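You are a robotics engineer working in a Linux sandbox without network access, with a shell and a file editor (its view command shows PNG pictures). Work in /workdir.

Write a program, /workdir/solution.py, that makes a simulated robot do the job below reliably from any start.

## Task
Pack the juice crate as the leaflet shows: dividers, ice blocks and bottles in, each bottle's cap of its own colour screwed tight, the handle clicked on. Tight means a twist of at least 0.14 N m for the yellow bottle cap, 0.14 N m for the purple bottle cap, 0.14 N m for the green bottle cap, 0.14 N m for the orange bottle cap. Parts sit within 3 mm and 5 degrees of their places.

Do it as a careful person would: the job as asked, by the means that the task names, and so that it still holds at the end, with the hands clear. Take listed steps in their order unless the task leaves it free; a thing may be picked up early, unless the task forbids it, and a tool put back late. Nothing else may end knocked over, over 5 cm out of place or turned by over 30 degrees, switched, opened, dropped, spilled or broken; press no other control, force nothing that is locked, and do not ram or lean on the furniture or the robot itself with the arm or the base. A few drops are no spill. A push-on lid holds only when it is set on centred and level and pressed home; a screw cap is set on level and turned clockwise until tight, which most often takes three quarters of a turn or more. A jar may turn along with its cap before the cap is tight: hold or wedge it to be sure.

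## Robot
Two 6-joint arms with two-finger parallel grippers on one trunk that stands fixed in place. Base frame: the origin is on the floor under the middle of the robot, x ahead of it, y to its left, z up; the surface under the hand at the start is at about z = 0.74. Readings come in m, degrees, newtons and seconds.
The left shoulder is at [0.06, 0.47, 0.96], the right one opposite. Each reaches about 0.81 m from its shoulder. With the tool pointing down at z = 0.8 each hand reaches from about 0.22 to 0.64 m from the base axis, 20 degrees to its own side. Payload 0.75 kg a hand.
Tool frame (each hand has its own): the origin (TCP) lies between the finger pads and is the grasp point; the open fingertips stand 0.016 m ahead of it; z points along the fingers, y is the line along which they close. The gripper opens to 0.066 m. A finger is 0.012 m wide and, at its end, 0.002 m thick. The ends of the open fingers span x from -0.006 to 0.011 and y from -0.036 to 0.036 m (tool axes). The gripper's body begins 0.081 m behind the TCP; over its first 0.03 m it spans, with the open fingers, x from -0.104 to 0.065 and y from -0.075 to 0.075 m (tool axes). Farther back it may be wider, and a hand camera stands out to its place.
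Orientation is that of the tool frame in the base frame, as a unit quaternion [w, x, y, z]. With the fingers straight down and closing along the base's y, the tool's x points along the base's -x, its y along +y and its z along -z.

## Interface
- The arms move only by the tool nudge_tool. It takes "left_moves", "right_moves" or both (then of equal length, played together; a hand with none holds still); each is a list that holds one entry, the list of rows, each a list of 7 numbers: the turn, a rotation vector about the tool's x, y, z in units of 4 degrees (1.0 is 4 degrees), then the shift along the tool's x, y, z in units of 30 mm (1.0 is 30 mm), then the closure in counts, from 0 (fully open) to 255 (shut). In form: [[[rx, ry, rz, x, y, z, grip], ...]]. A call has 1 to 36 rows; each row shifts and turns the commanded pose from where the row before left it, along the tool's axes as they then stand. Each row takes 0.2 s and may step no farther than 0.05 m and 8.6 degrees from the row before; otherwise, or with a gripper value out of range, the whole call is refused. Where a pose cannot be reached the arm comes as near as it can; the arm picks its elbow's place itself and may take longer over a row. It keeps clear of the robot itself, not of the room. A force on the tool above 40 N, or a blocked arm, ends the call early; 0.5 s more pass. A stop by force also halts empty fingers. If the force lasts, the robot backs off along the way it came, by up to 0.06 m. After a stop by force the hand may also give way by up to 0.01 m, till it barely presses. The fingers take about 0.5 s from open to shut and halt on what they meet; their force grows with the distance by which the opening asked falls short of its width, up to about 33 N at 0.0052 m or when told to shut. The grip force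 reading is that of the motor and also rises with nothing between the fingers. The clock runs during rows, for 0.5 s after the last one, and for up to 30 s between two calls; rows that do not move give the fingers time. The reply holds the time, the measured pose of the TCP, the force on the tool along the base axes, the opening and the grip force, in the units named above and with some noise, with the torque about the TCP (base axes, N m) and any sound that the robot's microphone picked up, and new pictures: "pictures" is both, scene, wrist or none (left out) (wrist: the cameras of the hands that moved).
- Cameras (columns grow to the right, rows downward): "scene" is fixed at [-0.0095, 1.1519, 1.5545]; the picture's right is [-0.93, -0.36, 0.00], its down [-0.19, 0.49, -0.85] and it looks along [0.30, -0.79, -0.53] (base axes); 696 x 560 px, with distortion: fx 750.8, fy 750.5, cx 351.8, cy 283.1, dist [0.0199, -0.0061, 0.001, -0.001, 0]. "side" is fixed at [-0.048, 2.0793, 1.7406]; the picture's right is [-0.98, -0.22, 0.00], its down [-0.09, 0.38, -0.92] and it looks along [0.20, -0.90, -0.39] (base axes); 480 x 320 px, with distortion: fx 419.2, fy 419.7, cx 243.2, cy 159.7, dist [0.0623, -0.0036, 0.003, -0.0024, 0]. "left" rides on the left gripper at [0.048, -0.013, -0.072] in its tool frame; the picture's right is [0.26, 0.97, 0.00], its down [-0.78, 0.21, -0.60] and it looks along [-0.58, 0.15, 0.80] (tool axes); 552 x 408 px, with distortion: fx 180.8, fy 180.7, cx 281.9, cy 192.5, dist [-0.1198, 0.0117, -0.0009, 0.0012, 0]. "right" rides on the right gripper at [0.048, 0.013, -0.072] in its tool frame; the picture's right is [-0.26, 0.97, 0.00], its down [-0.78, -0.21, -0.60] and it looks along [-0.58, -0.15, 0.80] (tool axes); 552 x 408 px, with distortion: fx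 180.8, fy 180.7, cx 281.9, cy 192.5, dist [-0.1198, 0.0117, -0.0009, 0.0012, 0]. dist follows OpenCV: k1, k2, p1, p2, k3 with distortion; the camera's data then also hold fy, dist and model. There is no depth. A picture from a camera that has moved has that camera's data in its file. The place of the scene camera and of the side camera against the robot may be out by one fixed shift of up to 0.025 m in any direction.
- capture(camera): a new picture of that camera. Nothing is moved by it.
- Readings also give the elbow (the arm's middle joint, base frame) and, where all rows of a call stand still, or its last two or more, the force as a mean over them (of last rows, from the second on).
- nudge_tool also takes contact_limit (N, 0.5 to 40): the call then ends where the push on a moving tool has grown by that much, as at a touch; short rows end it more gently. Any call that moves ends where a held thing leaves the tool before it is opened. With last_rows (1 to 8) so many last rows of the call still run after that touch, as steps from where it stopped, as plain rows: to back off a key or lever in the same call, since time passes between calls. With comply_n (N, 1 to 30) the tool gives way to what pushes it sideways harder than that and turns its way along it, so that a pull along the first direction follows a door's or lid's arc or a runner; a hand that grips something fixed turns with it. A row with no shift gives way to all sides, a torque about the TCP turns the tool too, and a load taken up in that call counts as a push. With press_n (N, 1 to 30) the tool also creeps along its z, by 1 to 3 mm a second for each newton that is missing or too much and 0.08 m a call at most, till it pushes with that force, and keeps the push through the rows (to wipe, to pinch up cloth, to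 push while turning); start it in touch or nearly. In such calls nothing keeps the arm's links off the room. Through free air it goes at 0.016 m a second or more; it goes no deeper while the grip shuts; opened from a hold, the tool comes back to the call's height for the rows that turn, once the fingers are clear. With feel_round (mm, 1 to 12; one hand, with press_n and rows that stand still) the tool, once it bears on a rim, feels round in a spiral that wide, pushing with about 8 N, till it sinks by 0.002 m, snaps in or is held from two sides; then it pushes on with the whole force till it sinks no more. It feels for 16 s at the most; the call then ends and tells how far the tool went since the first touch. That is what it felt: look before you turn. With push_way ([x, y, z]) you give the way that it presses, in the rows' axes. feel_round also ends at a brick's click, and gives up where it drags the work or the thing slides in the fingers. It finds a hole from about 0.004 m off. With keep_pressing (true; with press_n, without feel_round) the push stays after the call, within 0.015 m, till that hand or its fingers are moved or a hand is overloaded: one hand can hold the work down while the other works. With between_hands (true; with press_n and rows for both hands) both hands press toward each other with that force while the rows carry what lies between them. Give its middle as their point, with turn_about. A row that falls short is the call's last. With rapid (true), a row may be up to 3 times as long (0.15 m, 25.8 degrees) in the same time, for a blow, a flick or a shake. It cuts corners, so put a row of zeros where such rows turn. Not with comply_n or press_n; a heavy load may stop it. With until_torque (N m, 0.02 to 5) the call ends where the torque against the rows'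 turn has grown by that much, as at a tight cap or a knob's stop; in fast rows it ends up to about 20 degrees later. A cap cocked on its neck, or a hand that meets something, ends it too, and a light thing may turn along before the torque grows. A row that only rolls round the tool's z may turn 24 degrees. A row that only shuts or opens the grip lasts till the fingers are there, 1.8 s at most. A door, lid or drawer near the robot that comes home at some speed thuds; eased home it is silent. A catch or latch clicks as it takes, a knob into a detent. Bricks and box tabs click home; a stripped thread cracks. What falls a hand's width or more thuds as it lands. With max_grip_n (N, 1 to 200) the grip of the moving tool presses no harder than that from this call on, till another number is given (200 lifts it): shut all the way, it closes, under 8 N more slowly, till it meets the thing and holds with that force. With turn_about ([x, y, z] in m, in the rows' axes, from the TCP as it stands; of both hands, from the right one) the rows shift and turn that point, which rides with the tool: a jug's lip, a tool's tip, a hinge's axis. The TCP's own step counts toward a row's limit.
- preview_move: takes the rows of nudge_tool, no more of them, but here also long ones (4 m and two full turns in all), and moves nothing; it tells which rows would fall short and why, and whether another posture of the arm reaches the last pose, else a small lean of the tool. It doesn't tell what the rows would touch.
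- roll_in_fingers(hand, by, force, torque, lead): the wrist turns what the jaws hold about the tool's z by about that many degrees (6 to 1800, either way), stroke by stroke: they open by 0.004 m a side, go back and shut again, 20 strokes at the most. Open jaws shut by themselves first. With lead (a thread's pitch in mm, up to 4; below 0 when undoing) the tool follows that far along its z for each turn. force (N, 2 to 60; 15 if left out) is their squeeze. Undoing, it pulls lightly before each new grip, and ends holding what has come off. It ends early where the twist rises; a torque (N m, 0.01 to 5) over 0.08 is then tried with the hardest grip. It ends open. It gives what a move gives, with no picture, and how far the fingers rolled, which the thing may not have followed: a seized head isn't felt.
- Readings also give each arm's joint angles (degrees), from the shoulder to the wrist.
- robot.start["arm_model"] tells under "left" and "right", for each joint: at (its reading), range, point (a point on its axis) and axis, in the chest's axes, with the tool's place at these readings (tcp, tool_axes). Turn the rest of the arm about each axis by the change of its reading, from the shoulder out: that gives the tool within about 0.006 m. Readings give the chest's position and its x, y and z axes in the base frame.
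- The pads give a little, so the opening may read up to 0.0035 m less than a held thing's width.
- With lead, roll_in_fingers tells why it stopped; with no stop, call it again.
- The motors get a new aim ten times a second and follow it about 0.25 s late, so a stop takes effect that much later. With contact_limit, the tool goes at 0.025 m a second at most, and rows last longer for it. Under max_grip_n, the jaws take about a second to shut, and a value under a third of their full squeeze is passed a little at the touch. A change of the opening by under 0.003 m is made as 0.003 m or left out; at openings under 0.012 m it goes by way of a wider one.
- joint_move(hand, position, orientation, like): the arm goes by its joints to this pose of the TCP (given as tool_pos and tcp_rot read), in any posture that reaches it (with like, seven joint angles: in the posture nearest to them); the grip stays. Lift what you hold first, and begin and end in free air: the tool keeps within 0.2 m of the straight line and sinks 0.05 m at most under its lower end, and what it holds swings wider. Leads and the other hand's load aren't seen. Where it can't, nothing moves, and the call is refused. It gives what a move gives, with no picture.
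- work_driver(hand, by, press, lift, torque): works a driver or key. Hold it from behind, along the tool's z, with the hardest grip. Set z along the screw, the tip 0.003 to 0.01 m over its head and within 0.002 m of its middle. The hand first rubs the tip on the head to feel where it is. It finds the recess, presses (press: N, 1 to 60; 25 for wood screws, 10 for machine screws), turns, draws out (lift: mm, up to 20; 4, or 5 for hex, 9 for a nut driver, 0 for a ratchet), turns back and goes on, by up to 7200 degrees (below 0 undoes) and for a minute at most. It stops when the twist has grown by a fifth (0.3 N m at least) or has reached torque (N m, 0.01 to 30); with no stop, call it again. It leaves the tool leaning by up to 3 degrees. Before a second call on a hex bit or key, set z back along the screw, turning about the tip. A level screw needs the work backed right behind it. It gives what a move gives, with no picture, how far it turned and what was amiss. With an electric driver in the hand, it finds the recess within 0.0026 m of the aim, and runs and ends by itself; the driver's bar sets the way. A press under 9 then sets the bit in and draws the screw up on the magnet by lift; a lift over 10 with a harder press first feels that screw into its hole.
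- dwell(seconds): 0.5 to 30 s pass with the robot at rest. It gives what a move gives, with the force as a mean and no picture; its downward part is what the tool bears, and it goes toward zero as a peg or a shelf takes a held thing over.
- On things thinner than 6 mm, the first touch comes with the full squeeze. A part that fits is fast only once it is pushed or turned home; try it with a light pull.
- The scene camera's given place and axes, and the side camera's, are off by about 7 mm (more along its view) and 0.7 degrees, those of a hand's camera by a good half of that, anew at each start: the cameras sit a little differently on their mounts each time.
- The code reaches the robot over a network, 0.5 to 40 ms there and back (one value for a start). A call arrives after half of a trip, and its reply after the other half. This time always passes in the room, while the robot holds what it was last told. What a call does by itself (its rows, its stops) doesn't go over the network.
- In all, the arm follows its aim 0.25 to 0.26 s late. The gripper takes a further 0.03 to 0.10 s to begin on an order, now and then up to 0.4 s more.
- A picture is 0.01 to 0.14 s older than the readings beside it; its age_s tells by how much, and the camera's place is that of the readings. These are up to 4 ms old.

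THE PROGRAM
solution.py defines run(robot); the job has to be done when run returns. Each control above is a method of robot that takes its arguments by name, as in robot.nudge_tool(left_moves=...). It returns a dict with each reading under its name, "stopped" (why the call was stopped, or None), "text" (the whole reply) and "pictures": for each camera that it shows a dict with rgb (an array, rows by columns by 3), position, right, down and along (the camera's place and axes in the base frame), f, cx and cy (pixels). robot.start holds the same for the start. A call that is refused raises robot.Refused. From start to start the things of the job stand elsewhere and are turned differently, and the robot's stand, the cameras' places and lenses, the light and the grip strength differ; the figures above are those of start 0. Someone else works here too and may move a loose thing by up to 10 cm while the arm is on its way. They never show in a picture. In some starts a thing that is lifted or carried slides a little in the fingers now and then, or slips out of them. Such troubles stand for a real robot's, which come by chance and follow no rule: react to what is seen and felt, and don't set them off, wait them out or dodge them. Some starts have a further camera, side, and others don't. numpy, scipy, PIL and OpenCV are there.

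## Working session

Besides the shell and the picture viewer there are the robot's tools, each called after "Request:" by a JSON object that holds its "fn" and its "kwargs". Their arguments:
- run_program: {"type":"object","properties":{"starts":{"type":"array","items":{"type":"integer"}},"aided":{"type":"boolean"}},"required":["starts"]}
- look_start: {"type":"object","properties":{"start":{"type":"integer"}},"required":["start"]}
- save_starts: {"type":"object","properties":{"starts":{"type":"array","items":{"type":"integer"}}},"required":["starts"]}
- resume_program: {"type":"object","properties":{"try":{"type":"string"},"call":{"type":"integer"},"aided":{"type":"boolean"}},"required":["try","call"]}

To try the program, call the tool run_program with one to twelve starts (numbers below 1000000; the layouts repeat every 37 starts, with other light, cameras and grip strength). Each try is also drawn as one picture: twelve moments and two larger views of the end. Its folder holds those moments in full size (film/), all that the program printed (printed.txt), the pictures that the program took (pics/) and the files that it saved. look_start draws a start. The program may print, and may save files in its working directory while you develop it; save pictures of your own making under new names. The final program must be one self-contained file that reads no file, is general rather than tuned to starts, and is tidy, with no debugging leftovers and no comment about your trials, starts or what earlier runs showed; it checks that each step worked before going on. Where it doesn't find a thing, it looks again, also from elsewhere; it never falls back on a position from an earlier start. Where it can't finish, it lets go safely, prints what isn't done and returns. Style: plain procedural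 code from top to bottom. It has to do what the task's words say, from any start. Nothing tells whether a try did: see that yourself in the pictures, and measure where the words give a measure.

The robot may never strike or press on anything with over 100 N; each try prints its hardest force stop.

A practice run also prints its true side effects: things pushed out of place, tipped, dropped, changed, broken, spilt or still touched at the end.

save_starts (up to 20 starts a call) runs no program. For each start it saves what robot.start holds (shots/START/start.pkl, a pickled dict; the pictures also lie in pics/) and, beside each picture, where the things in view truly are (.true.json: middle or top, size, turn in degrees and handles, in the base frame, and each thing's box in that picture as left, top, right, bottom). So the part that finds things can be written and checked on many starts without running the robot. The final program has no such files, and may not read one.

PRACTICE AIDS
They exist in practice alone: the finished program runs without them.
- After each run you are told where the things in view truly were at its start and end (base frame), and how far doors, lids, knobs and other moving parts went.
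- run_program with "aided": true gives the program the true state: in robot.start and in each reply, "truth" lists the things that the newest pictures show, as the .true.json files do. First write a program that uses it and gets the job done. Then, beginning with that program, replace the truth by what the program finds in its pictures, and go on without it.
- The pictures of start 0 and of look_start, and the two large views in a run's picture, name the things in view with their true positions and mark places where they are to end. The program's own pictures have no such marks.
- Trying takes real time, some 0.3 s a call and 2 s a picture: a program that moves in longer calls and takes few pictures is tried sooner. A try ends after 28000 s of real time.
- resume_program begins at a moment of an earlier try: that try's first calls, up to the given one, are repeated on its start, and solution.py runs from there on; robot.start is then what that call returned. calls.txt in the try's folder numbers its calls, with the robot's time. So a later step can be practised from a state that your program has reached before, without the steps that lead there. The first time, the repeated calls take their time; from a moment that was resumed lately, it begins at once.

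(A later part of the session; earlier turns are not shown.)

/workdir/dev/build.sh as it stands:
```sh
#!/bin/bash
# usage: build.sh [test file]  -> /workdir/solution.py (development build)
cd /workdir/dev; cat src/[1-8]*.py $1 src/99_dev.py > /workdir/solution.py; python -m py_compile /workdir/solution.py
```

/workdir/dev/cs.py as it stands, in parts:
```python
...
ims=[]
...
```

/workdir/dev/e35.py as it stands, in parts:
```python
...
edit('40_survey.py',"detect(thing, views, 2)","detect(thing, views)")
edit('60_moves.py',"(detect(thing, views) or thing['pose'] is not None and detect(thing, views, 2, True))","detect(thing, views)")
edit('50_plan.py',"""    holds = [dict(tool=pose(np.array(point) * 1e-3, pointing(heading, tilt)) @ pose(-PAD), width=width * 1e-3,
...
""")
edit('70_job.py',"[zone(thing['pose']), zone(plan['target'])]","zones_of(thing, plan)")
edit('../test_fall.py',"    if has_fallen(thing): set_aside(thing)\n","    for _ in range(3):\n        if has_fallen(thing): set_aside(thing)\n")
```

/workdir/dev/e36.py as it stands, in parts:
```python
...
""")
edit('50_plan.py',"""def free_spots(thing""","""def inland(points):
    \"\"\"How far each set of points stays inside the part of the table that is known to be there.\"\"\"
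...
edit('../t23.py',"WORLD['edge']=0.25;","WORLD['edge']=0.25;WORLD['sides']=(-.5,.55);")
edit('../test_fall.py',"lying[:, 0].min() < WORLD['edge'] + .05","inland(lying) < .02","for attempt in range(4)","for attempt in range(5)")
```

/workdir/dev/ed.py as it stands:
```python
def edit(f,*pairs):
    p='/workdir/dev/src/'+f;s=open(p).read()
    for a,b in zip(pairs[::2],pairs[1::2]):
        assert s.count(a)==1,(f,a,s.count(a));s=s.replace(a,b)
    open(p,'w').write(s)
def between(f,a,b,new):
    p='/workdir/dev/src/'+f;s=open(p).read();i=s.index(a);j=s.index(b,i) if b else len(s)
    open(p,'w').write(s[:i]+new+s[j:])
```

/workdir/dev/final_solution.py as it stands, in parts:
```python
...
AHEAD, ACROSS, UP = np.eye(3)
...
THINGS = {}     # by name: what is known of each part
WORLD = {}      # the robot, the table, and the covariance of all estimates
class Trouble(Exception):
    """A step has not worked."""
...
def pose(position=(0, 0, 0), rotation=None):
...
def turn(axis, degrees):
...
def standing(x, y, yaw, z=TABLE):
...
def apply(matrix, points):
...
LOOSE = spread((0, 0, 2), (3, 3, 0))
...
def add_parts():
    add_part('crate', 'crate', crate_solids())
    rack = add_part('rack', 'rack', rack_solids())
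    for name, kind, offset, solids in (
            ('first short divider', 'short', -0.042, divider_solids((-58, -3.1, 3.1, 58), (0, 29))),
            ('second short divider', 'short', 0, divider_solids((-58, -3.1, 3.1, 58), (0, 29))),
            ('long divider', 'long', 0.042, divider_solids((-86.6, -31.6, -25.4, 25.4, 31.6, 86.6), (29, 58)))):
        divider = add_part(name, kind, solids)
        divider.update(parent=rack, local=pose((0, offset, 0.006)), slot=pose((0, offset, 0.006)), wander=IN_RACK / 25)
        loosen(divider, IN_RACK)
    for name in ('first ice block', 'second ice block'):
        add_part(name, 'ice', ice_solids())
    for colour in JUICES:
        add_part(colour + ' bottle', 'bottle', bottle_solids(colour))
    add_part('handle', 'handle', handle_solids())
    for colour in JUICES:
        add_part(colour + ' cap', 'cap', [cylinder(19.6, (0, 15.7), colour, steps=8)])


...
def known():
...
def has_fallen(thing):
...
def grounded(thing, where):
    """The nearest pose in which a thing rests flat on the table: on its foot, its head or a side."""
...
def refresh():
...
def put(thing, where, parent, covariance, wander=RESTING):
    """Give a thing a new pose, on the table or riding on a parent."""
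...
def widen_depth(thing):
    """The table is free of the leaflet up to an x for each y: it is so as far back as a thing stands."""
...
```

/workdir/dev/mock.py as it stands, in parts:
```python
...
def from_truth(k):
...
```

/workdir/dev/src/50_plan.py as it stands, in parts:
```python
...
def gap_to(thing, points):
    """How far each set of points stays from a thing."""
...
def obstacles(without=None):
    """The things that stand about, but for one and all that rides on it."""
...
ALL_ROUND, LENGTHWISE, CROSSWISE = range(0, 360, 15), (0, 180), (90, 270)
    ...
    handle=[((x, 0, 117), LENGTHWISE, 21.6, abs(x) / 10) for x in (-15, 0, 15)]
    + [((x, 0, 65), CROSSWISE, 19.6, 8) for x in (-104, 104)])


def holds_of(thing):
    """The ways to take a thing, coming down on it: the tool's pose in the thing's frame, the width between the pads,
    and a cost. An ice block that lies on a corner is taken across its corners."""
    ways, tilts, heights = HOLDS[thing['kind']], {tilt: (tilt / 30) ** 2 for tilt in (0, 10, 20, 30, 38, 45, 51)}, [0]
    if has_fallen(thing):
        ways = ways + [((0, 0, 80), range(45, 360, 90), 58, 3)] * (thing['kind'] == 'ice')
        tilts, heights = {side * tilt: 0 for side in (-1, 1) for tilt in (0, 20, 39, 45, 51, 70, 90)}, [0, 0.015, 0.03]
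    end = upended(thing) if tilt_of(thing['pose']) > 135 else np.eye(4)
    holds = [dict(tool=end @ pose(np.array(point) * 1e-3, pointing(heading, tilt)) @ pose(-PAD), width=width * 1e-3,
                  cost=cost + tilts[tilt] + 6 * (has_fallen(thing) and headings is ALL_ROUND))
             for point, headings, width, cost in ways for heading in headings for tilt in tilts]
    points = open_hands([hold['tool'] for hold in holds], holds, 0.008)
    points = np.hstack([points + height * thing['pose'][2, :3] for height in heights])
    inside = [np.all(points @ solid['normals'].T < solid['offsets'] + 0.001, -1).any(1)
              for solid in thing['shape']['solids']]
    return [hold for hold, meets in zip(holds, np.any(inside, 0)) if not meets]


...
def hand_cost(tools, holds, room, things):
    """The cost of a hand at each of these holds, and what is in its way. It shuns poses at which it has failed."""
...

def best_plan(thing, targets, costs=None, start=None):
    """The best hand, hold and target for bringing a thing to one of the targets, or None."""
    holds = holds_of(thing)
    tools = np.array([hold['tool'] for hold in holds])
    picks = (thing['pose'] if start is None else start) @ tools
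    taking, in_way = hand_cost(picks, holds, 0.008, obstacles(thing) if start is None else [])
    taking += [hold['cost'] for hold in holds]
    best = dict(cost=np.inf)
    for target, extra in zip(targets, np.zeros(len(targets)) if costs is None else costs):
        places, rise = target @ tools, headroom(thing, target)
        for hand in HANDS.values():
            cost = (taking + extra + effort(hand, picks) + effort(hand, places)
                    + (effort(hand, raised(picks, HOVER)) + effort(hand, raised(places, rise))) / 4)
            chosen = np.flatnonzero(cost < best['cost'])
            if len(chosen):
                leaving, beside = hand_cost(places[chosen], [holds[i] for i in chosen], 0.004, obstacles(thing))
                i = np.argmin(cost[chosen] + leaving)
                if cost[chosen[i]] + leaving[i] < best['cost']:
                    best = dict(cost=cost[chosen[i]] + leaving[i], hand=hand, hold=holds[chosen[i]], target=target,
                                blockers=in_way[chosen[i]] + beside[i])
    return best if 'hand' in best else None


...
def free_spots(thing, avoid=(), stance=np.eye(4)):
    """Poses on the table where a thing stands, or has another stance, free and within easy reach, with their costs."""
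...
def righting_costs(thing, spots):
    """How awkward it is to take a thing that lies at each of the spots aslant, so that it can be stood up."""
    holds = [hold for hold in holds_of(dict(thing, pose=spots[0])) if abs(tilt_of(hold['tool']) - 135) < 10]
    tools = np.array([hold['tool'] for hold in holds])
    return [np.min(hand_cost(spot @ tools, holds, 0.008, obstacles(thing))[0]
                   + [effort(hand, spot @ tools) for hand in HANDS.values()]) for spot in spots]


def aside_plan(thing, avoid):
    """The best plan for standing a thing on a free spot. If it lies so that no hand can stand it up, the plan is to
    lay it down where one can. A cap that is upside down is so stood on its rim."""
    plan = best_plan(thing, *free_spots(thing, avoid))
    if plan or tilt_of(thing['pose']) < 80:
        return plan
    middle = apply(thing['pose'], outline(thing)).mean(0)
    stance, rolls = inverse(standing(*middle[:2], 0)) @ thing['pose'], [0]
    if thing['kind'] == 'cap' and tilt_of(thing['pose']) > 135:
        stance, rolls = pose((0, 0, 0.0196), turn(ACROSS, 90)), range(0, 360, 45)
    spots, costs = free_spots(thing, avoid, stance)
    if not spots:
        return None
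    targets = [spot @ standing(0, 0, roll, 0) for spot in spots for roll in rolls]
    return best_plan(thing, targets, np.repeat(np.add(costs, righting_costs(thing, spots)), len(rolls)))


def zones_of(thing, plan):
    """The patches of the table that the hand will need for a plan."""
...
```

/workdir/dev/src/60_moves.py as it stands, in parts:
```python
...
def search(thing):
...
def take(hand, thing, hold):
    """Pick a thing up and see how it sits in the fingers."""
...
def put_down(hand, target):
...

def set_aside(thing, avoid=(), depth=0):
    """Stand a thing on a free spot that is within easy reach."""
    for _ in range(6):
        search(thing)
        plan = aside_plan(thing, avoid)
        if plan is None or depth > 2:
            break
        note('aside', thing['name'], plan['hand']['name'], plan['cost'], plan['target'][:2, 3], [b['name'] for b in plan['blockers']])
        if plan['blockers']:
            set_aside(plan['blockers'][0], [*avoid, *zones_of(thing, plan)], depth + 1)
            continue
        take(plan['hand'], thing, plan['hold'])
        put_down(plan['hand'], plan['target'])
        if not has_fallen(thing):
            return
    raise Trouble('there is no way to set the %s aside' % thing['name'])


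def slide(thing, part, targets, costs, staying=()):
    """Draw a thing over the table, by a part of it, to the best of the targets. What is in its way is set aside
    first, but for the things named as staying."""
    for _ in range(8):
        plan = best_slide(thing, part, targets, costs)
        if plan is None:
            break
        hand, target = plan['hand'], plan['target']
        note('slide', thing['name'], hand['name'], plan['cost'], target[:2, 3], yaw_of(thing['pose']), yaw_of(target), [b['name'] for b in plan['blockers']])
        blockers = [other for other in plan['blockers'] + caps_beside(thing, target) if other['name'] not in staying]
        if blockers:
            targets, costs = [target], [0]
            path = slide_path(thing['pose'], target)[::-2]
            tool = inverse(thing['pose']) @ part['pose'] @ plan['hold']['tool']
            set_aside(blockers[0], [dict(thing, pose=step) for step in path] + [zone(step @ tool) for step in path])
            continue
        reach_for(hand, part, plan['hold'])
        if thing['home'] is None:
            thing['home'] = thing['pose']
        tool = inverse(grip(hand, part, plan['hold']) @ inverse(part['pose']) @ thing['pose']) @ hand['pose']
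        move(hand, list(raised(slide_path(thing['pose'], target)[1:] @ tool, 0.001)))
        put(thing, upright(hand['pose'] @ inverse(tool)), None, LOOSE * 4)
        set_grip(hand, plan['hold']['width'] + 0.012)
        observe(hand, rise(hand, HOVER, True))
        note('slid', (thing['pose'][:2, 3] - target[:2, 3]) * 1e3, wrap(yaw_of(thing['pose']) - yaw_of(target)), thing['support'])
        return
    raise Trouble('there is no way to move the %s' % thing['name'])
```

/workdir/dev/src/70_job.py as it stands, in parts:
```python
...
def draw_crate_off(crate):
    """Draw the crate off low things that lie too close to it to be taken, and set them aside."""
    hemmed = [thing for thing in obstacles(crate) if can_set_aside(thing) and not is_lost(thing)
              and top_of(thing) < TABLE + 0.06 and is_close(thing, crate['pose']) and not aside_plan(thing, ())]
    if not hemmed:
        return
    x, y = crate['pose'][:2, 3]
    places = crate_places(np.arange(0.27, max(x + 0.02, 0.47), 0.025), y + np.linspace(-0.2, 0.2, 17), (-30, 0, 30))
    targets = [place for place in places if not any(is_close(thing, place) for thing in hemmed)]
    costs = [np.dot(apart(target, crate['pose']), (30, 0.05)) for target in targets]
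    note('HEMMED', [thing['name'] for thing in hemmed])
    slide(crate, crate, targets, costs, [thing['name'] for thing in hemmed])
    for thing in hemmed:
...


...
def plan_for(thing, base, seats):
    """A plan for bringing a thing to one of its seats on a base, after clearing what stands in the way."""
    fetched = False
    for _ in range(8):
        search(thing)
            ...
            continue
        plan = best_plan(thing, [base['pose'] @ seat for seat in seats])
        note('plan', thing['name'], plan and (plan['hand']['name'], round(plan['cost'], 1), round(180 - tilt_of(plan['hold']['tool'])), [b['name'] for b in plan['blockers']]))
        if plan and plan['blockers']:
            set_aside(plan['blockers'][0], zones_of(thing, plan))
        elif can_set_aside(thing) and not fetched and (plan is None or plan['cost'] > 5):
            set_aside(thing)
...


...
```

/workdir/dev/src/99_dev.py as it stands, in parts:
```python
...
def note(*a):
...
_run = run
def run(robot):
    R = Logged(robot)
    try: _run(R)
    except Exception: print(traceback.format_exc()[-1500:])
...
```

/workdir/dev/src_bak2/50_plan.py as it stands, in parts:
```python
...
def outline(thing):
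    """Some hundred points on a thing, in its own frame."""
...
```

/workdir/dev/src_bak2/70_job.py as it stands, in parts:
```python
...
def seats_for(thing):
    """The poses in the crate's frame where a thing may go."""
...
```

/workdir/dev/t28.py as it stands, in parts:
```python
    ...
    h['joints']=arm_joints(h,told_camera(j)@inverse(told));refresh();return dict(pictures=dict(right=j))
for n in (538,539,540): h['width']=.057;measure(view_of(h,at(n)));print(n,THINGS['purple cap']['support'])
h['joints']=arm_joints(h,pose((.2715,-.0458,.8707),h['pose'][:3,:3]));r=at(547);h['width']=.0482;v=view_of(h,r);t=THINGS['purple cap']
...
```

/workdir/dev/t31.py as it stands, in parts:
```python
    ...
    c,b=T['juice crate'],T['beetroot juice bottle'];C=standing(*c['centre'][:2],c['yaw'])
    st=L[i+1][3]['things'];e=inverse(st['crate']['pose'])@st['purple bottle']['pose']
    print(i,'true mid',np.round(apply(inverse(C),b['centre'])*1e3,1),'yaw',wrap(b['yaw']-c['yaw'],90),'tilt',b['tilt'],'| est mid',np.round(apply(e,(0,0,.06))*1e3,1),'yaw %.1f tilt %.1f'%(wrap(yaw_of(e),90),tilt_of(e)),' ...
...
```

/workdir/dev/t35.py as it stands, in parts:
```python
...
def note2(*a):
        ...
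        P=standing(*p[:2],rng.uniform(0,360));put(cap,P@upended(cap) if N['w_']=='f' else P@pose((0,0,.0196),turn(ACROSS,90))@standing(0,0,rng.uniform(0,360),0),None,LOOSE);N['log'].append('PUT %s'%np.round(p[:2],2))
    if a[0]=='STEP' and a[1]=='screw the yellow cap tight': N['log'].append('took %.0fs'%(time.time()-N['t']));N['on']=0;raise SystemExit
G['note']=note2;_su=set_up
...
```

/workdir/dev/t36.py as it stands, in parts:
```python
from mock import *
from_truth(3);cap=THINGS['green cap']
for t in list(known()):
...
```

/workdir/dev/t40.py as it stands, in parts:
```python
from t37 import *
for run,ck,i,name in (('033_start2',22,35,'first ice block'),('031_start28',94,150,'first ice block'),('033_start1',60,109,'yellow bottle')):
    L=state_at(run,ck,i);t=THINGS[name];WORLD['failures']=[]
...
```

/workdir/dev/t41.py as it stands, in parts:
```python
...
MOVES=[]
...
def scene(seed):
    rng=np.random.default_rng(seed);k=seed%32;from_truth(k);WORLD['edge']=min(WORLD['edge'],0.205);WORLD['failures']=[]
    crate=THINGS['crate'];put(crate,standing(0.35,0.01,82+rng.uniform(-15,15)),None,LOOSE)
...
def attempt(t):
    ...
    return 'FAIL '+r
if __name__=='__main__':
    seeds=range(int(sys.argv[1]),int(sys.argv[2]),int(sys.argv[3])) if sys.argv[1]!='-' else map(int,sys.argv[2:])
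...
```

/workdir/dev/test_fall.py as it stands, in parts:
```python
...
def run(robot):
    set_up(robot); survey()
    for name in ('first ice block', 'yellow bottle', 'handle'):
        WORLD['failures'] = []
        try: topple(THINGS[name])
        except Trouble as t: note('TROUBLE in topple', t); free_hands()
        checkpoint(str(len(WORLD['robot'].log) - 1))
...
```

```bash
cd /workdir/dev; cat > t42.py <<'EOF'
from t41 import *
def s36(heading,dx=0):
    from_truth(0);WORLD['edge']=0.2;WORLD['failures']=[]
    crate=THINGS['crate'];put(crate,standing(0.354,0.009,75),None,LOOSE)
    for t in THINGS.values():
        if t['kind'] in('short','long'): put(t,crate['pose']@seats_for(t)[0],crate,LOOSE);t['seat']=seats_for(t)[0]
    for n,(x,y,yaw) in {'rack':(.477,.249,100),'handle':(.444,.415,8),'yellow cap':(.239+dx,.214,0),'green cap':(.487,-.104,0),'purple cap':(.379,-.212,0),'orange cap':(.286,-.275,0),'orange bottle':(.355,-.374,0),'yellow bottle':(.437,-.304,0),'green bottle':(.522,-.331,0),'purple bottle':(.621,-.281,0)}.items(): put(THINGS[n],standing(x,y,yaw),None,LOOSE)
    f=THINGS['first ice block'];s=min(seats_for(f),key=lambda s:(crate['pose']@s)[0,3]);put(f,crate['pose']@s,crate,LOOSE);f['seat']=s
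    t=THINGS['second ice block'];put(t,grounded(t,standing(.288,.195,heading)@pose((0,0,0.02),turn(ACROSS,90))@pose((0,0,-0.052))),None,LOOSE);refresh()
    WORLD['depth']=np.full_like(WORLD['depth'],0.6);[widen_depth(x) for x in known()]
    return t
if __name__=='__main__':
  for h in (95,105,115):
    t=s36(h);g=gap_to(t,apply(THINGS['yellow cap']['pose'],outline(THINGS['yellow cap'])));t0=time.time();print(h,'gap %.3f'%g,attempt(t),MOVES,'%.0fs'%(time.time()-t0))
EOF
python t42.py
python - <<'EOF'
import sys;sys.path.insert(0,'/workdir/dev')
from ed import *
edit('50_plan.py',
'''    """The ways to take a thing, coming down on it: the tool's pose in the thing's frame, the width between the pads,
    and a cost. An ice block that lies on a corner is taken across its corners."""''',
'''    """The ways to take a thing, coming down on it: the tool's pose in the thing's frame, the width between the pads,
    and a cost."""''',
'''        ways = ways + [((0, 0, 80), range(45, 360, 90), 58, 3)] * (thing['kind'] == 'ice')
''','''        ways = ways + LYING_HOLDS.get(thing['kind'], [])
''',
'''    + [((x, 0, 65), CROSSWISE, 19.6, 8) for x in (-104, 104)])
''','''    + [((x, 0, 65), CROSSWISE, 19.6, 8) for x in (-104, 104)])

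# A thing that has fallen may also be taken farther down its body, and an ice block across its corners.
LYING_HOLDS = dict(
    ice=[((0, 0, 80), range(45, 360, 90), 58, 3)] + [((0, 0, z), LENGTHWISE + CROSSWISE, 47, 8) for z in (30, 55)],
    bottle=[((0, 0, z), LENGTHWISE + CROSSWISE, 48, 11) for z in (30, 52)])
''',
'''def best_plan(thing, targets, costs=None, start=None):
    """The best hand, hold and target for bringing a thing to one of the targets, or None."""
''','''def barred(blockers, staying):
    """The cost of having things in the way that are named as staying."""
    return np.array([np.inf if any(thing['name'] in staying for thing in things) else 0 for things in blockers])


def best_plan(thing, targets, costs=None, start=None, staying=()):
    """The best hand, hold and target for bringing a thing to one of the targets, or None."""
''',
'''obstacles(thing) if start is None else [])
    taking += [hold['cost'] for hold in holds]
''','''obstacles(thing) if start is None else [])
    taking += barred(in_way, staying) + [hold['cost'] for hold in holds]
''',
'''0.004, obstacles(thing))
                i = np.argmin''','''0.004, obstacles(thing))
                leaving += barred(beside, staying)
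                i = np.argmin''',
'def aside_plan(thing, avoid):','def aside_plan(thing, avoid=(), staying=()):',
'plan = best_plan(thing, *free_spots(thing, avoid))','plan = best_plan(thing, *free_spots(thing, avoid), staying=staying)',
'''    return best_plan(thing, targets, np.repeat(np.add(costs, righting_costs(thing, spots)), len(rolls)))
''','''    costs = np.repeat(np.add(costs, righting_costs(thing, spots)), len(rolls))
    return best_plan(thing, targets, costs, staying=staying)
''')
between('60_moves.py','def set_aside(','def slide(','''def try_aside(thing, avoid=(), staying=()):
    """Stand a thing on a free spot that is within easy reach, and tell whether there was a way. What is in the way
    goes first, but for the things named as staying. What cannot go has to stay too."""
    for _ in range(7):
        search(thing)
        plan = aside_plan(thing, avoid, staying) if len(staying) < 4 else None
        if plan is None:
            break
        note('aside', thing['name'], plan['hand']['name'], plan['cost'], plan['target'][:2, 3], [b['name'] for b in plan['blockers']])
        if not plan['blockers']:
            take(plan['hand'], thing, plan['hold'])
            put_down(plan['hand'], plan['target'])
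            if not has_fallen(thing):
                return True
        elif not try_aside(plan['blockers'][0], [*avoid, *zones_of(thing, plan)], [*staying, thing['name']]):
            staying = [*staying, plan['blockers'][0]['name']]
    return False


def set_aside(thing, avoid=()):
    if not try_aside(thing, avoid):
        raise Trouble('there is no way to set the %s aside' % thing['name'])


''')
edit('70_job.py','not aside_plan(thing, ())]','not aside_plan(thing)]',
'''    fetched = False
''','''    fetched, staying = False, []
''',
'''best_plan(thing, [base['pose'] @ seat for seat in seats])''','''best_plan(thing, [base['pose'] @ seat for seat in seats], staying=staying)''',
'''            set_aside(plan['blockers'][0], zones_of(thing, plan))
''','''            if not try_aside(plan['blockers'][0], zones_of(thing, plan)):
                staying.append(plan['blockers'][0]['name'])
''')
EOF
echo after; python t42.py; python t41.py - 59 79 81 87
```

```text
95 gap 0.004 FAIL there is no way to set the yellow cap aside [] 3s
105 gap -0.001 ok ['handle z117 w22 t0', 'yellowC z11 w39 t10', 'secondI z80 w47 t70'] 2s
115 gap -0.007 ok ['handle z117 w22 t0', 'yellowC z11 w39 t10', 'secondI z80 w47 t90'] 2s
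after
95 gap 0.004 ok ['secondI z30 w47 t45'] 1s
105 gap -0.001 ok ['handle z117 w22 t0', 'yellowC z11 w39 t10', 'secondI z80 w47 t70'] 2s
115 gap -0.007 ok ['handle z117 w22 t0', 'yellowC z11 w39 t10', 'secondI z80 w47 t90'] 2s
59 purple bottle [ 0.62 -0.23] ok ['greenB z114 w32 t10', 'purpleB z30 w48 t90 LAID', 'purpleB z75 w48 t70'] 7s
79 orange bottle [ 0.51 -0.11] ok ['orangeB z30 w48 t90 LAID', 'orangeB z114 w32 t45'] 4s
81 first ice block [0.33 0.18] ok ['secondI z80 w47 t30', 'firstI z30 w47 t45'] 1s
87 first ice block [0.41 0.27] ok ['secondI z80 w47 t20', 'firstI z30 w47 t51'] 2s
```

```bash
cd /workdir/dev; python - <<'EOF'
from ed import *
edit('50_plan.py','''    return [np.min(hand_cost(spot @ tools, holds, 0.008, obstacles(thing))[0]
''','''    return [np.min(hand_cost(spot @ tools, holds, 0.008, obstacles(thing))[0] + [hold['cost'] for hold in holds]
''')
s=open('test_fall.py').read()
s=s.replace("('first ice block', 'yellow bottle', 'handle')","('first ice block', 'yellow bottle', 'second ice block')")
s=s.replace("def run(robot):\n","def run(robot):\n    LYING_HOLDS.update(ice=[((0, 0, 30), LENGTHWISE + CROSSWISE, 47, -8)], bottle=[((0, 0, 30), LENGTHWISE + CROSSWISE, 48, -8)])\n")
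s=s.replace("        WORLD['failures'] = []\n","        WORLD['failures'] = []\n        if name.startswith('second'): LYING_HOLDS.update(ice=[((0, 0, 55), LENGTHWISE + CROSSWISE, 47, -8)])\n")
open('test_low.py','w').write(s)
EOF
./build.sh test_low.py; cat src/99_dev.py | head -45
```

```text
# ---- development harness
import pickle, time, traceback, os
np.set_printoptions(precision=2, suppress=True, linewidth=220)
class Logged:
    def __init__(s, robot):
        s.robot = robot; s.Refused = robot.Refused; s.start = robot.start; s.log = [('start', {}, s.strip(robot.start), None)]; s.last = robot.start; s.t0 = time.time()
    def strip(s, r):
        r = dict(r)
        if r.get('pictures'): r['pictures'] = {k: dict(p, rgb=cv2.imencode('.png', p['rgb'])[1]) for k, p in r['pictures'].items() if k in ('left', 'right')}
        return r
    def __getattr__(s, name):
        def call(**kw):
            state = snapshot()
            r = getattr(s.robot, name)(**kw); s.last = r
            s.log.append((name, kw, s.strip(r), state)); return r
        return call
def snapshot():
    return dict(hands={n: {k: np.copy(h[k]) for k in ('pose', 'errors', 'mount', 'tint', 'lead', 'joints', 'load') if k in h} for n, h in HANDS.items()},
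                things={n: dict(pose=t['pose'], parent=t['parent'] and t['parent']['name'], support=t['support'], expected=t['expected'], lost=t['lost']) for n, t in THINGS.items()})
_notes = []
def note(*a):
    R = WORLD['robot']; _notes.append('%d %.0fs ' % (len(R.log) - 1, R.last['t']) + ' '.join(('%.3g' % x if isinstance(x, (float, np.floating)) else '[' + ' '.join('%.1f' % v if abs(x).max() > 1 else '%.2f' % v for v in x) + ']' if isinstance(x, np.ndarray) else str(x)) for x in a))
    open('notes.txt', 'a').write(_notes[-1] + '\n')
def force_of(hand): return np.array(WORLD['robot'].last[hand['name'] + '_force'])
def note_matches(view, matches): view['matches'] = matches
def checkpoint(name):
    pickle.dump((HANDS, THINGS, {k: v for k, v in WORLD.items() if k != 'robot'}), open('state_%s.pkl' % name, 'wb'))
def restore(robot, path):
    h, t, w = pickle.load(open(path, 'rb')); HANDS.update(h); THINGS.update(t); WORLD.update(w, robot=robot); take_in(robot.start)
_follows = []; _follow = follow
def follow(hand, tools, picture=False, pause=0, touching=False, **options):
    before, lead = hand['joints'].copy(), hand['lead'].copy(); goals = arm_joints(hand, np.array(tools)); start = arm_joints(hand, hand['pose'])
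    r = _follow(hand, tools, picture, pause, touching, **options)
    _follows.append(dict(hand=hand['name'], start=start, lead=lead, goals=goals, end=arm_joints(hand, hand['pose']), err=hand['pose'][:3, 3] - tools[-1][:3, 3], stopped=r['stopped'], touching=touching, limit=options.get('contact_limit'), load=hand['load'], call=len(WORLD['robot'].log) - 1))
    return r
_run = run
def run(robot):
    R = Logged(robot)
    try: _run(R)
    except Exception: print(traceback.format_exc()[-1500:])
    R.log.append(('end', {}, {}, snapshot()))
    print('calls', len(R.log), 'wall %.0f' % (time.time() - R.t0))
    pickle.dump(_follows, open('follows.pkl', 'wb'))
    pickle.dump(R.log, open('log.pkl', 'wb'))
```

Request:
{"fn": "run_program", "kwargs": {"starts": [2,9,20], "aided": true}}

```text
start 2: the program ran to its end; ended at 439 s after 150 calls; force stops 0; side effects: none; picture: runs/037_start2/film.png
truly, at the start (base frame, m): juice crate middle [0.544, 0.02, 0.78], turned -87.0 degrees; short divider middle [0.422, 0.248, 0.775], turned -92.0 degrees; short divider middle [0.464, 0.246, 0.775], turned -92.0 degrees; long divider middle [0.506, 0.244, 0.775], turned -92.0 degrees; ice block middle [0.524, 0.503, 0.792], turned -141.0 degrees; ice block middle [0.328, 0.205, 0.792], turned -100.0 degrees; lemon juice bottle middle [0.573, -0.278, 0.8], turned -96.0 degrees; beetroot juice bottle middle [0.333, -0.115, 0.8], turned -108.0 degrees; apple juice bottle middle [0.478, -0.331, 0.8], turned -165.0 degrees; carrot juice bottle middle [0.337, -0.308, 0.8], turned 19.0 degrees; yellow bottle cap middle [0.296, 0.14, 0.748], turned 171.0 degrees; purple bottle cap middle [0.606, -0.369, 0.748], turned -22.0 degrees; green bottle cap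 middle [0.455, -0.204, 0.748], turned -173.0 degrees; orange bottle cap middle [0.34, 0.069, 0.748], turned -123.0 degrees; carrying handle middle [0.523, 0.388, 0.804], turned 3.0 degrees; divider rack middle [0.464, 0.246, 0.751], turned -92.0 degrees
truly, at the end (base frame, m): juice crate middle [0.544, 0.02, 0.78], turned -87.0 degrees; short divider middle [0.422, 0.248, 0.775], turned -92.0 degrees; short divider middle [0.464, 0.246, 0.775], turned -92.0 degrees; long divider middle [0.506, 0.244, 0.775], turned -92.0 degrees; ice block middle [0.476, 0.49, 0.792], turned -13.0 degrees; ice block middle [0.353, 0.473, 0.792], turned -28.0 degrees; lemon juice bottle middle [0.522, -0.285, 0.8], turned -64.0 degrees; beetroot juice bottle middle [0.333, -0.115, 0.8], turned -108.0 degrees; apple juice bottle middle [0.415, -0.349, 0.8], turned -105.0 degrees; carrot juice bottle middle [0.337, -0.308, 0.8], turned 19.0 degrees; yellow bottle cap middle [0.296, 0.14, 0.748], turned 171.0 degrees; purple bottle cap middle [0.606, -0.369, 0.748], turned -22.0 degrees; green bottle cap middle [0.455, -0.204, 0.748], turned -173.0 degrees; orange bottle cap middle [0.34, 0.069, 0.748], turned -123.0 degrees; carrying handle middle [0.523, 0.388, 0.804], turned 3.0 degrees; divider rack middle [0.464, 0.246, 0.751], turned -92.0 degrees
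calls 152 wall 330

start 9: the program ran to its end; ended at 443 s after 152 calls; force stops 0; side effects: none; picture: runs/037_start9/film.png
truly, at the start (base frame, m): juice crate middle [0.502, 0.02, 0.78], turned -90.0 degrees; short divider middle [0.519, 0.284, 0.775], turned -94.0 degrees; short divider middle [0.561, 0.282, 0.775], turned -94.0 degrees; long divider middle [0.603, 0.279, 0.775], turned -94.0 degrees; ice block middle [0.372, 0.123, 0.792], turned -115.0 degrees; ice block middle [0.306, 0.402, 0.792], turned 12.0 degrees; lemon juice bottle middle [0.526, -0.161, 0.8], turned -2.0 degrees; beetroot juice bottle middle [0.635, -0.005, 0.8], turned -130.0 degrees; apple juice bottle middle [0.682, -0.3, 0.8], turned 22.0 degrees; carrot juice bottle middle [0.41, -0.382, 0.8], turned 157.0 degrees; yellow bottle cap middle [0.457, 0.2, 0.748], turned -99.0 degrees; purple bottle cap middle [0.447, -0.266, 0.748], turned 125.0 degrees; green bottle cap middle [0.418, 0.281, 0.748], turned -117.0 degrees; orange bottle cap middle [0.449, -0.194, 0.748], turned 140.0 degrees; carrying handle middle [0.479, 0.471, 0.804], turned 11.0 degrees; divider rack middle [0.561, 0.282, 0.751], turned -94.0 degrees
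truly, at the end (base frame, m): juice crate middle [0.502, 0.02, 0.78], turned -90.0 degrees; short divider middle [0.52, 0.284, 0.775], turned -94.0 degrees; short divider middle [0.562, 0.281, 0.775], turned -94.0 degrees; long divider middle [0.603, 0.279, 0.775], turned -94.0 degrees; ice block middle [0.339, 0.204, 0.792], turned 39.0 degrees; ice block middle [0.446, 0.371, 0.792], turned 64.0 degrees; lemon juice bottle middle [0.34, -0.182, 0.8], turned -91.0 degrees; beetroot juice bottle middle [0.635, -0.005, 0.8], turned -130.0 degrees; apple juice bottle middle [0.682, -0.3, 0.8], turned 22.0 degrees; carrot juice bottle middle [0.41, -0.382, 0.8], turned 157.0 degrees; yellow bottle cap middle [0.457, 0.2, 0.748], turned -99.0 degrees; purple bottle cap middle [0.447, -0.266, 0.748], turned 125.0 degrees; green bottle cap middle [0.418, 0.281, 0.748], turned -117.0 degrees; carrying handle middle [0.479, 0.471, 0.804], turned 11.0 degrees; divider rack middle [0.562, 0.281, 0.751], turned -94.0 degrees
calls 154 wall 336

start 20: the program ran to its end; ended at 365 s after 127 calls; force stops 0; side effects: none; picture: runs/037_start20/film.png
truly, at the start (base frame, m): juice crate middle [0.508, -0.026, 0.78], turned -85.0 degrees; short divider middle [0.478, 0.242, 0.775], turned -90.0 degrees; short divider middle [0.52, 0.242, 0.775], turned -90.0 degrees; long divider middle [0.562, 0.242, 0.775], turned -90.0 degrees; ice block middle [0.372, -0.172, 0.792], turned -12.0 degrees; ice block middle [0.314, 0.26, 0.792], turned -20.0 degrees; lemon juice bottle middle [0.619, -0.238, 0.8], turned 55.0 degrees; beetroot juice bottle middle [0.676, -0.43, 0.8], turned -147.0 degrees; apple juice bottle middle [0.449, -0.377, 0.8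], turned -70.0 degrees; carrot juice bottle middle [0.319, -0.339, 0.8], turned -76.0 degrees; yellow bottle cap middle [0.524, -0.212, 0.748], turned 72.0 degrees; purple bottle cap middle [0.448, -0.238, 0.748], turned 36.0 degrees; green bottle cap middle [0.367, 0.119, 0.748], turned 10.0 degrees; orange bottle cap middle [0.364, 0.026, 0.748], turned 73.0 degrees; carrying handle middle [0.448, 0.414, 0.804], turned 3.0 degrees; divider rack middle [0.52, 0.242, 0.751], turned -90.0 degrees
truly, at the end (base frame, m): juice crate middle [0.508, -0.026, 0.78], turned -85.0 degrees; short divider middle [0.478, 0.242, 0.775], turned -90.0 degrees; short divider middle [0.52, 0.242, 0.775], turned -90.0 degrees; long divider middle [0.562, 0.242, 0.775], turned -90.0 degrees; ice block middle [0.344, -0.213, 0.792], turned 162.0 degrees; ice block middle [0.353, 0.252, 0.792], turned 64.0 degrees; lemon juice bottle middle [0.57, -0.357, 0.8], turned 173.0 degrees; beetroot juice bottle middle [0.676, -0.43, 0.8], turned -147.0 degrees; apple juice bottle middle [0.449, -0.377, 0.8], turned -70.0 degrees; carrot juice bottle middle [0.319, -0.339, 0.8], turned -76.0 degrees; yellow bottle cap middle [0.524, -0.212, 0.748], turned 72.0 degrees; purple bottle cap middle [0.448, -0.238, 0.748], turned 36.0 degrees; green bottle cap middle [0.367, 0.119, 0.748], turned 10.0 degrees; orange bottle cap middle [0.364, 0.026, 0.748], turned 73.0 degrees; carrying handle middle [0.448, 0.414, 0.804], turned 3.0 degrees; divider rack middle [0.52, 0.242, 0.751], turned -90.0 degrees
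calls 129 wall 275
```

```bash
cd /workdir; for s in 2 9 20; do echo == $s; grep -h "TOPPLED\|FALLEN\|STOOD\|TROUBLE\|SLIPPED\|put down\|aside\|SLID\|CAUGHT" runs/037_start$s/notes.txt | cut -c1-130; done; cd dev; ./build.sh
```

```text
== 2
22 67s TOPPLED first ice block
35 116s FALLEN first ice block 90
35 116s aside first ice block left -3.69 [0.36 0.48] []
46 145s put down first ice block [-0.8 1.3 0.4] 0.278
48 148s STOOD first ice block 0.899 0
60 173s TOPPLED yellow bottle
72 216s FALLEN yellow bottle 90
72 216s aside yellow bottle right 0.0652 [0.36 -0.21] ['green bottle']
72 216s aside green bottle right 3.55 [0.42 -0.35] []
81 240s put down green bottle [-0.20 -0.99 0.14] 0.215
83 242s aside yellow bottle right -5.94 [0.53 -0.29] []
91 261s put down yellow bottle [1.9 2.7 0.0] 0.305
93 264s STOOD yellow bottle 0.702 1.21e-06
107 294s TOPPLED second ice block
120 342s FALLEN second ice block 90
120 342s aside second ice block left -5.02 [0.48 0.49] []
122 353s TROUBLE the second ice block is not where it was
136 402s FALLEN second ice block 90
136 402s aside second ice block left -3.69 [0.48 0.49] []
145 429s put down second ice block [2.3 2.2 0.9] 0.72
147 432s STOOD second ice block 0.908 0
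== 9
25 73s TOPPLED first ice block
38 121s FALLEN first ice block 90
38 121s aside first ice block left -6.3 [0.35 0.21] []
47 147s put down first ice block [0.7 -0.8 1.2] 0.274
49 150s STOOD first ice block 0.937 1.21e-06
63 179s TOPPLED yellow bottle
76 228s FALLEN yellow bottle 90
76 228s aside yellow bottle right -5.71 [0.35 -0.21] []
84 249s SLIPPED yellow bottle [364.1 -238.0 877.4]
84 249s TROUBLE the yellow bottle has slipped out
99 297s FALLEN yellow bottle 90
99 297s aside yellow bottle right -6.34 [0.35 -0.18] []
109 324s put down yellow bottle [-0.7 1.2 -0.2] 0.237
111 327s STOOD yellow bottle 0.722 0
122 351s TOPPLED second ice block
136 400s FALLEN second ice block 90
136 400s aside second ice block left -2.94 [0.35 0.36] []
138 411s TROUBLE the second ice block is not where it was
139 414s FALLEN second ice block 76.9
139 414s aside second ice block left -5.17 [0.45 0.37] []
146 431s SLID second ice block 0 0.663 [-1.8 0.0 -0.0 -0.0 -27.9 -7.2]
147 433s put down second ice block [2.9 2.7 0.8] 0.588
149 437s STOOD second ice block 0.877 1.48e-06
== 20
23 68s TOPPLED first ice block
36 114s FALLEN first ice block 90
36 114s aside first ice block left -4.49 [0.36 0.25] []
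49 148s put down first ice block [0.71 -0.53 0.65] 0.192
51 151s STOOD first ice block 0.975 8.54e-07
64 180s TOPPLED yellow bottle
77 227s FALLEN yellow bottle 89.1
77 227s aside yellow bottle right 9.49 [0.57 -0.36] []
86 257s put down yellow bottle [1.0 -0.1 0.5] 0.522
88 260s STOOD yellow bottle 0.778 0
100 281s TOPPLED second ice block
113 329s FALLEN second ice block 90
113 329s aside second ice block right -6.39 [0.35 -0.21] []
122 356s put down second ice block [-0.2 -2.2 0.7] 0.423
124 359s STOOD second ice block 0.986 0
```

Request:
{"fn": "run_program", "kwargs": {"starts": [36], "aided": true}}

```text
start 36: the program ran to its end; ended at 1283 s after 495 calls; force stops 0; side effects: none; picture: runs/038_start36/film.png
truly, at the start (base frame, m): juice crate middle [0.473, 0.034, 0.78], turned 16.0 degrees; short divider middle [0.439, 0.245, 0.775], turned -86.0 degrees; short divider middle [0.48, 0.248, 0.775], turned -86.0 degrees; long divider middle [0.522, 0.251, 0.775], turned -86.0 degrees; ice block middle [0.324, 0.192, 0.792], turned 48.0 degrees; ice block middle [0.353, 0.312, 0.792], turned -42.0 degrees; lemon juice bottle middle [0.437, -0.304, 0.8], turned 85.0 degrees; beetroot juice bottle middle [0.621, -0.281, 0.8], turned 50.0 degrees; apple juice bottle middle [0.522, -0.331, 0.8], turned -85.0 degrees; carrot juice bottle middle [0.355, -0.374, 0.8], turned 161.0 degrees; yellow bottle cap middle [0.239, 0.214, 0.748], turned -147.0 degrees; purple bottle cap middle [0.324, -0.162, 0.748], turned -8.0 degrees; green bottle cap middle [0.487, -0.104, 0.748], turned 99.0 degrees; orange bottle cap middle [0.277, -0.019, 0.748], turned 68.0 degrees; carrying handle middle [0.444, 0.415, 0.804], turned 3.0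 degrees; divider rack middle [0.48, 0.248, 0.751], turned -86.0 degrees
truly, at the end (base frame, m): juice crate middle [0.315, 0.011, 0.78], turned 61.0 degrees; short divider middle [0.329, 0.036, 0.777], turned -29.0 degrees; short divider middle [0.302, -0.013, 0.777], turned -29.0 degrees; long divider middle [0.316, 0.011, 0.777], turned -119.0 degrees; ice block middle [0.34, -0.002, 0.8], turned 61.0 degrees; ice block middle [0.291, 0.025, 0.8], turned 62.0 degrees; lemon juice bottle middle [0.314, -0.051, 0.808], turned 151.0 degrees; beetroot juice bottle middle [0.368, 0.046, 0.808], turned 57.0 degrees; apple juice bottle middle [0.263, -0.024, 0.808], turned 152.0 degrees; carrot juice bottle middle [0.317, 0.074, 0.808], turned -119.0 degrees; yellow bottle cap middle [0.314, -0.051, 0.863], turned -51.0 degrees; purple bottle cap middle [0.368, 0.046, 0.863], turned -66.0 degrees; green bottle cap middle [0.263, -0.024, 0.863], turned 136.0 degrees; orange bottle cap middle [0.317, 0.074, 0.863], turned -16.0 degrees; carrying handle middle [0.315, 0.011, 0.87], turned -119.0 degrees; divider rack middle [0.48, 0.248, 0.751], turned -86.0 degrees
calls 497 wall 1230
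```

```bash
cd /workdir; grep -h "TROUBLE\|SLIPPED\|aside\|SLID\|CAUGHT\|STOP" runs/038_start36/notes.txt | cut -c1-130; echo; sed -n '/^76 228s/,/^85 /p' runs/037_start9/notes.txt | cut -c1-150; sed -n '/^136 400s/,/^149 /p' runs/037_start9/notes.txt | cut -c1-150; python dev/cs.py 037_start9 0 0 1 1 2>/dev/null; cat dev/t26.py | head -30
```

```text
12 42s aside orange cap right 2.52 [0.29 -0.27] []
50 129s aside purple cap right 1.45 [0.38 -0.21] []

76 228s found yellow bottle [354.9 -210.2 763.9] None 1.17 90 was [347.5 -186.4]
76 228s FALLEN yellow bottle 90
76 228s aside yellow bottle right -5.71 [0.35 -0.21] []
78 240s reach yellow bottle right support 0.962 26.6 off 1.4 0.442
81 244s down [-0.05 -0.81 -0.33]
82 246s grip 47.6 [-0.0 -1.3 -0.3]
83 247s lifted 0.806 13.2 [0.3 -0.8 1.4 0.3 -0.1 0.0]
84 249s SLIPPED yellow bottle [364.1 -238.0 877.4]
84 249s TROUBLE the yellow bottle has slipped out
99 297s found yellow bottle [364.7 -171.0 763.9] None 1.18 90 was [357.1 -206.6]
99 297s FALLEN yellow bottle 90
99 297s aside yellow bottle right -6.34 [0.35 -0.18] []
101 308s reach yellow bottle right support 0.924 25.9 off 1.43 0.517
104 314s down [-1.1 -2.5 -0.3]
106 316s grip 47.6 [1.3 0.6 0.5]
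107 318s lifted 0.765 13 [0.4 -0.3 0.7 0.1 2.1 -0.0]
109 324s put down yellow bottle [-0.7 1.2 -0.2] 0.237
111 327s STOOD yellow bottle 0.722 0
113 335s reach second ice block left support 0.94 55.5 off 0.259 0.801
116 340s down [0.0 0.5 -1.3]
117 341s grip 46.4 [-0.1 0.7 -1.1]
118 342s lifted 0.989 44.4 [-0.22 -0.05 -0.19 0.12 -0.20 -0.26]
122 351s TOPPLED second ice block
125 361s gone [('rack', '0.28 0.28 33')]
125 361s found rack [568.6 280.1 740.0] None 0.67 1.21e-06 was [569.2 280.9]
136 400s found second ice block [426.8 353.5 763.4] None 1.05 90 was [419.3 370.7]
136 400s FALLEN second ice block 90
136 400s aside second ice block left -2.94 [0.35 0.36] []
138 411s turn rechecked second ice block 4.62
138 411s reach second ice block left support 0.951 82.3 off 1.16 13.9
138 411s TROUBLE the second ice block is not where it was
139 414s FALLEN second ice block 76.9
139 414s aside second ice block left -5.17 [0.45 0.37] []
140 416s reach second ice block left support 0.934 83.7 off 0.546 0.237
143 421s down [-0.0 1.3 0.7]
144 423s grip 46.4 [-1.0 1.3 0.8]
145 425s lifted 0.039 51.2 [-0.5 0.1 0.0 -0.0 1.5 1.3]
146 431s SLID second ice block 0 0.663 [-1.8 0.0 -0.0 -0.0 -27.9 -7.2]
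147 433s put down second ice block [2.9 2.7 0.8] 0.588
149 437s STOOD second ice block 0.877 1.48e-06
136 400s found second ice block [426.8 353.5 763.4] None 1.05 90 was [419.3 370.7]
136 400s FALLEN second ice block 90
136 400s aside second ice block left -2.94 [0.35 0.36] []
138 411s turn rechecked second ice block 4.62
138 411s reach second ice block left support 0.951 82.3 off 1.16 13.9
138 411s TROUBLE the second ice block is not where it was
139 414s FALLEN second ice block 76.9
139 414s aside second ice block left -5.17 [0.45 0.37] []
140 416s reach second ice block left support 0.934 83.7 off 0.546 0.237
143 421s down [-0.0 1.3 0.7]
144 423s grip 46.4 [-1.0 1.3 0.8]
145 425s lifted 0.039 51.2 [-0.5 0.1 0.0 -0.0 1.5 1.3]
146 431s SLID second ice block 0 0.663 [-1.8 0.0 -0.0 -0.0 -27.9 -7.2]
147 433s put down second ice block [2.9 2.7 0.8] 0.588
149 437s STOOD second ice block 0.877 1.48e-06
from lib import *
# true end offsets from the last truth of aided runs
for d in sorted(glob.glob('/workdir/runs/%s*'%sys.argv[1])):
    L=pickle.load(open(d+'/log.pkl','rb'))
    T=[r['truth'] for _,_,r,_ in L if r.get('truth') and sum('juice' in x['name'] and 'leaflet' not in x['name'] for x in r['truth'])>=5][-1]
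    c=[x for x in T if x['name']=='juice crate'][0];C=standing(*c['centre'][:2],c['yaw']);out=[]
    for x in T:
        n=x['name']
        if 'leaflet' in n or not ('ice' in n or 'divider' in n) or 'rack' in n or 'crate' in n: continue
        p=apply(inverse(C),x['centre']);s=np.array([(0,0),(.0285,0),(-.0285,0),(0,.0285),(0,-.0285)]+list(CELLS.values()))
        out.append('%s %.1f/%.0f'%(n[:3],np.linalg.norm(s-p[:2],axis=1).min()*1e3,abs(wrap(x['yaw']-c['yaw'],90))))
    print(d[-7:],' '.join(out))
print(T[0])
```

```bash
cd /workdir; for f in runs/0[23]*/notes.txt; do if grep -q "STEP" $f; then n=$(grep -c "STEP" $f); s=$(grep -h "SLIPPED" $f | cut -d' ' -f4- | tr '\n' ';'); e=$(grep -c " STOP " $f); if [ -n "$s" ] || [ $e -gt 0 ]; then echo "$(dirname $f | cut -d/ -f2) steps=$n stop=$e $s $(head -c 90 $(dirname $f)/printed.txt | grep Stopped)"; fi; fi; done | cut -c1-260; echo; grep -l STEP runs/0[23]*/notes.txt | wc -l; grep -h SLIPPED runs/*/notes.txt | awk '{print $4,$5,$6}' | sed 's/\[.*//' | awk '{print $NF}' | sort | uniq -c
```

```text
020_start11 steps=15 stop=0 purple cap [437.6 -306.2 762.1]; 
020_start18 steps=15 stop=0 second ice block [499.5 -267.2 933.6]; 
020_start19 steps=13 stop=0 second ice block [372.7 148.8 931.5];first ice block [393.0 185.7 922.7];second ice block [364.3 344.0 863.2]; Stopped, as the right arm finds no way. Not done: screw the purple cap tight, screw the or
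020_start5 steps=15 stop=0 first ice block [384.0 57.5 880.3];yellow bottle [411.7 -435.2 896.6];yellow bottle [416.1 -406.4 953.0]; 
021_start45 steps=15 stop=0 yellow bottle [485.2 -291.3 890.9]; 
021_start46 steps=15 stop=0 second short divider [339.7 -18.4 824.6];first ice block [345.6 208.0 903.4];purple bottle [568.3 -244.9 894.0]; 
021_start49 steps=15 stop=0 second short divider [450.7 63.3 891.0]; 
021_start50 steps=15 stop=0 second ice block [384.7 120.1 935.1];second ice block [375.3 155.1 858.3];purple bottle [417.6 -167.5 918.4];orange bottle [528.0 -445.1 893.0]; 
022_start47 steps=19 stop=0 yellow bottle [487.0 -126.8 909.7]; 
028_start31 steps=19 stop=0 yellow bottle [516.5 -304.4 893.6];purple bottle [367.6 -340.1 897.5];handle [457.3 176.9 919.1]; 
029_start28 steps=12 stop=1  Stopped, as the yellow cap does not go in. Not done: screw the yellow cap tight, screw the
031_start28 steps=5 stop=1 first ice block [467.2 184.3 877.2]; Stopped, as there is no way to set the first ice block aside. Not done: put the first ice 
035_start88 steps=19 stop=0 purple bottle [612.2 -173.3 889.6]; 
035_start89 steps=19 stop=0 handle [446.5 297.3 911.3]; 
035_start94 steps=19 stop=0 orange bottle [388.8 -202.8 907.6];orange bottle [377.9 -245.1 896.0]; 

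42
     14 block
     21 bottle
      2 cap
      3 divider
      3 handle
```

```bash
cd /workdir; grep -A7 "SLIPPED.*divider" runs/*/notes.txt | cut -d/ -f2- | sed 's/notes.txt//' | cut -c1-170; for d in runs/0[23]*; do if [ ! -f $d/notes.txt ] && [ -s $d/printed.txt ]; then echo $d $(head -c 110 $d/printed.txt); fi; done
```

```text
014_start4/:173 267s SLIPPED first short divider [561.8 286.4 829.1]
014_start4/-173 267s TROUBLE the first short divider has slipped out
014_start4/-200 367s plan first short divider ('left', np.float64(0.8), 10, [])
014_start4/-202 376s reach first short divider left support 0.908 56.4 off 0.593 0.445
014_start4/-204 379s down [0.6 -0.1 1.5] None
014_start4/-206 381s grip 3.8 [0.1 1.1 1.0]
014_start4/-207 382s SLID first short divider 0.768 0.882 [0.3 -0.3 -0.1 -0.3 -0.2 3.2]
014_start4/-207 382s lifted 0.995 32.5 [-1.0 -0.1 -0.4 -1.1 -1.3 7.0]
--
021_start46/:66 146s SLIPPED second short divider [339.7 -18.4 824.6]
021_start46/-66 146s TROUBLE the second short divider has slipped out
021_start46/-73 169s found second short divider [350.2 -18.0 748.0] crate 0.903 0 was [350.5 -18.4]
021_start46/-73 169s STEP put the long divider in
021_start46/-73 169s plan long divider ('left', np.float64(1.6), 20, [])
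021_start46/-74 174s reach long divider left support 0.922 58.9 off 0.217 0.861
021_start46/-77 178s down [0.4 -0.7 1.0]
021_start46/-78 179s grip 4 [0.5 -0.4 1.2]
--
021_start49/:63 152s SLIPPED second short divider [450.7 63.3 891.0]
021_start49/-63 152s TROUBLE the second short divider has slipped out
021_start49/-66 157s found second short divider [481.2 91.8 740.0] None 0.882 0 was [459.9 68.7]
021_start49/-66 157s plan second short divider ('left', np.float64(1.4), 10, [])
021_start49/-67 162s reach second short divider left support 0.986 53.5 off 0.561 0.69
021_start49/-70 166s down [1.0 5.4 6.5]
021_start49/-74 170s grip 3.8 [0.04 0.38 0.72]
021_start49/-75 171s lifted 0.861 21.6 [0.2 0.2 -0.3 -0.0 0.2 1.4]
runs/023_start28 Stopped, as there is no way to set the yellow cap aside. Not done: put the first short divider in, put the sec
runs/023_start31 Stopped, as the purple cap is out of reach. Not done: set the purple bottle straight, set the orange bottle st
runs/024_start31 Traceback (most recent call last): File "<frozen runpy>", line 203, in _run_module_as_main File "<frozen r
runs/025_start31 start [267.2 -43.1 871.4] 0.0571 [-0.1, 0.2, 1.7] 0.1 None beetroot [[0.264, -0.036, 0.808]] purple b [[0.264,
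runs/026_start31 start [271.5 -45.8 870.7] 0.0482 [0.8, 1.7, -0.9] 0.0 None beetroot [[0.265, -0.036, 0.808]] purple b [[0.265,
runs/036_start36 Stopped, as there is no way to set the yellow cap aside. Not done: put the second ice block in, put the green
```

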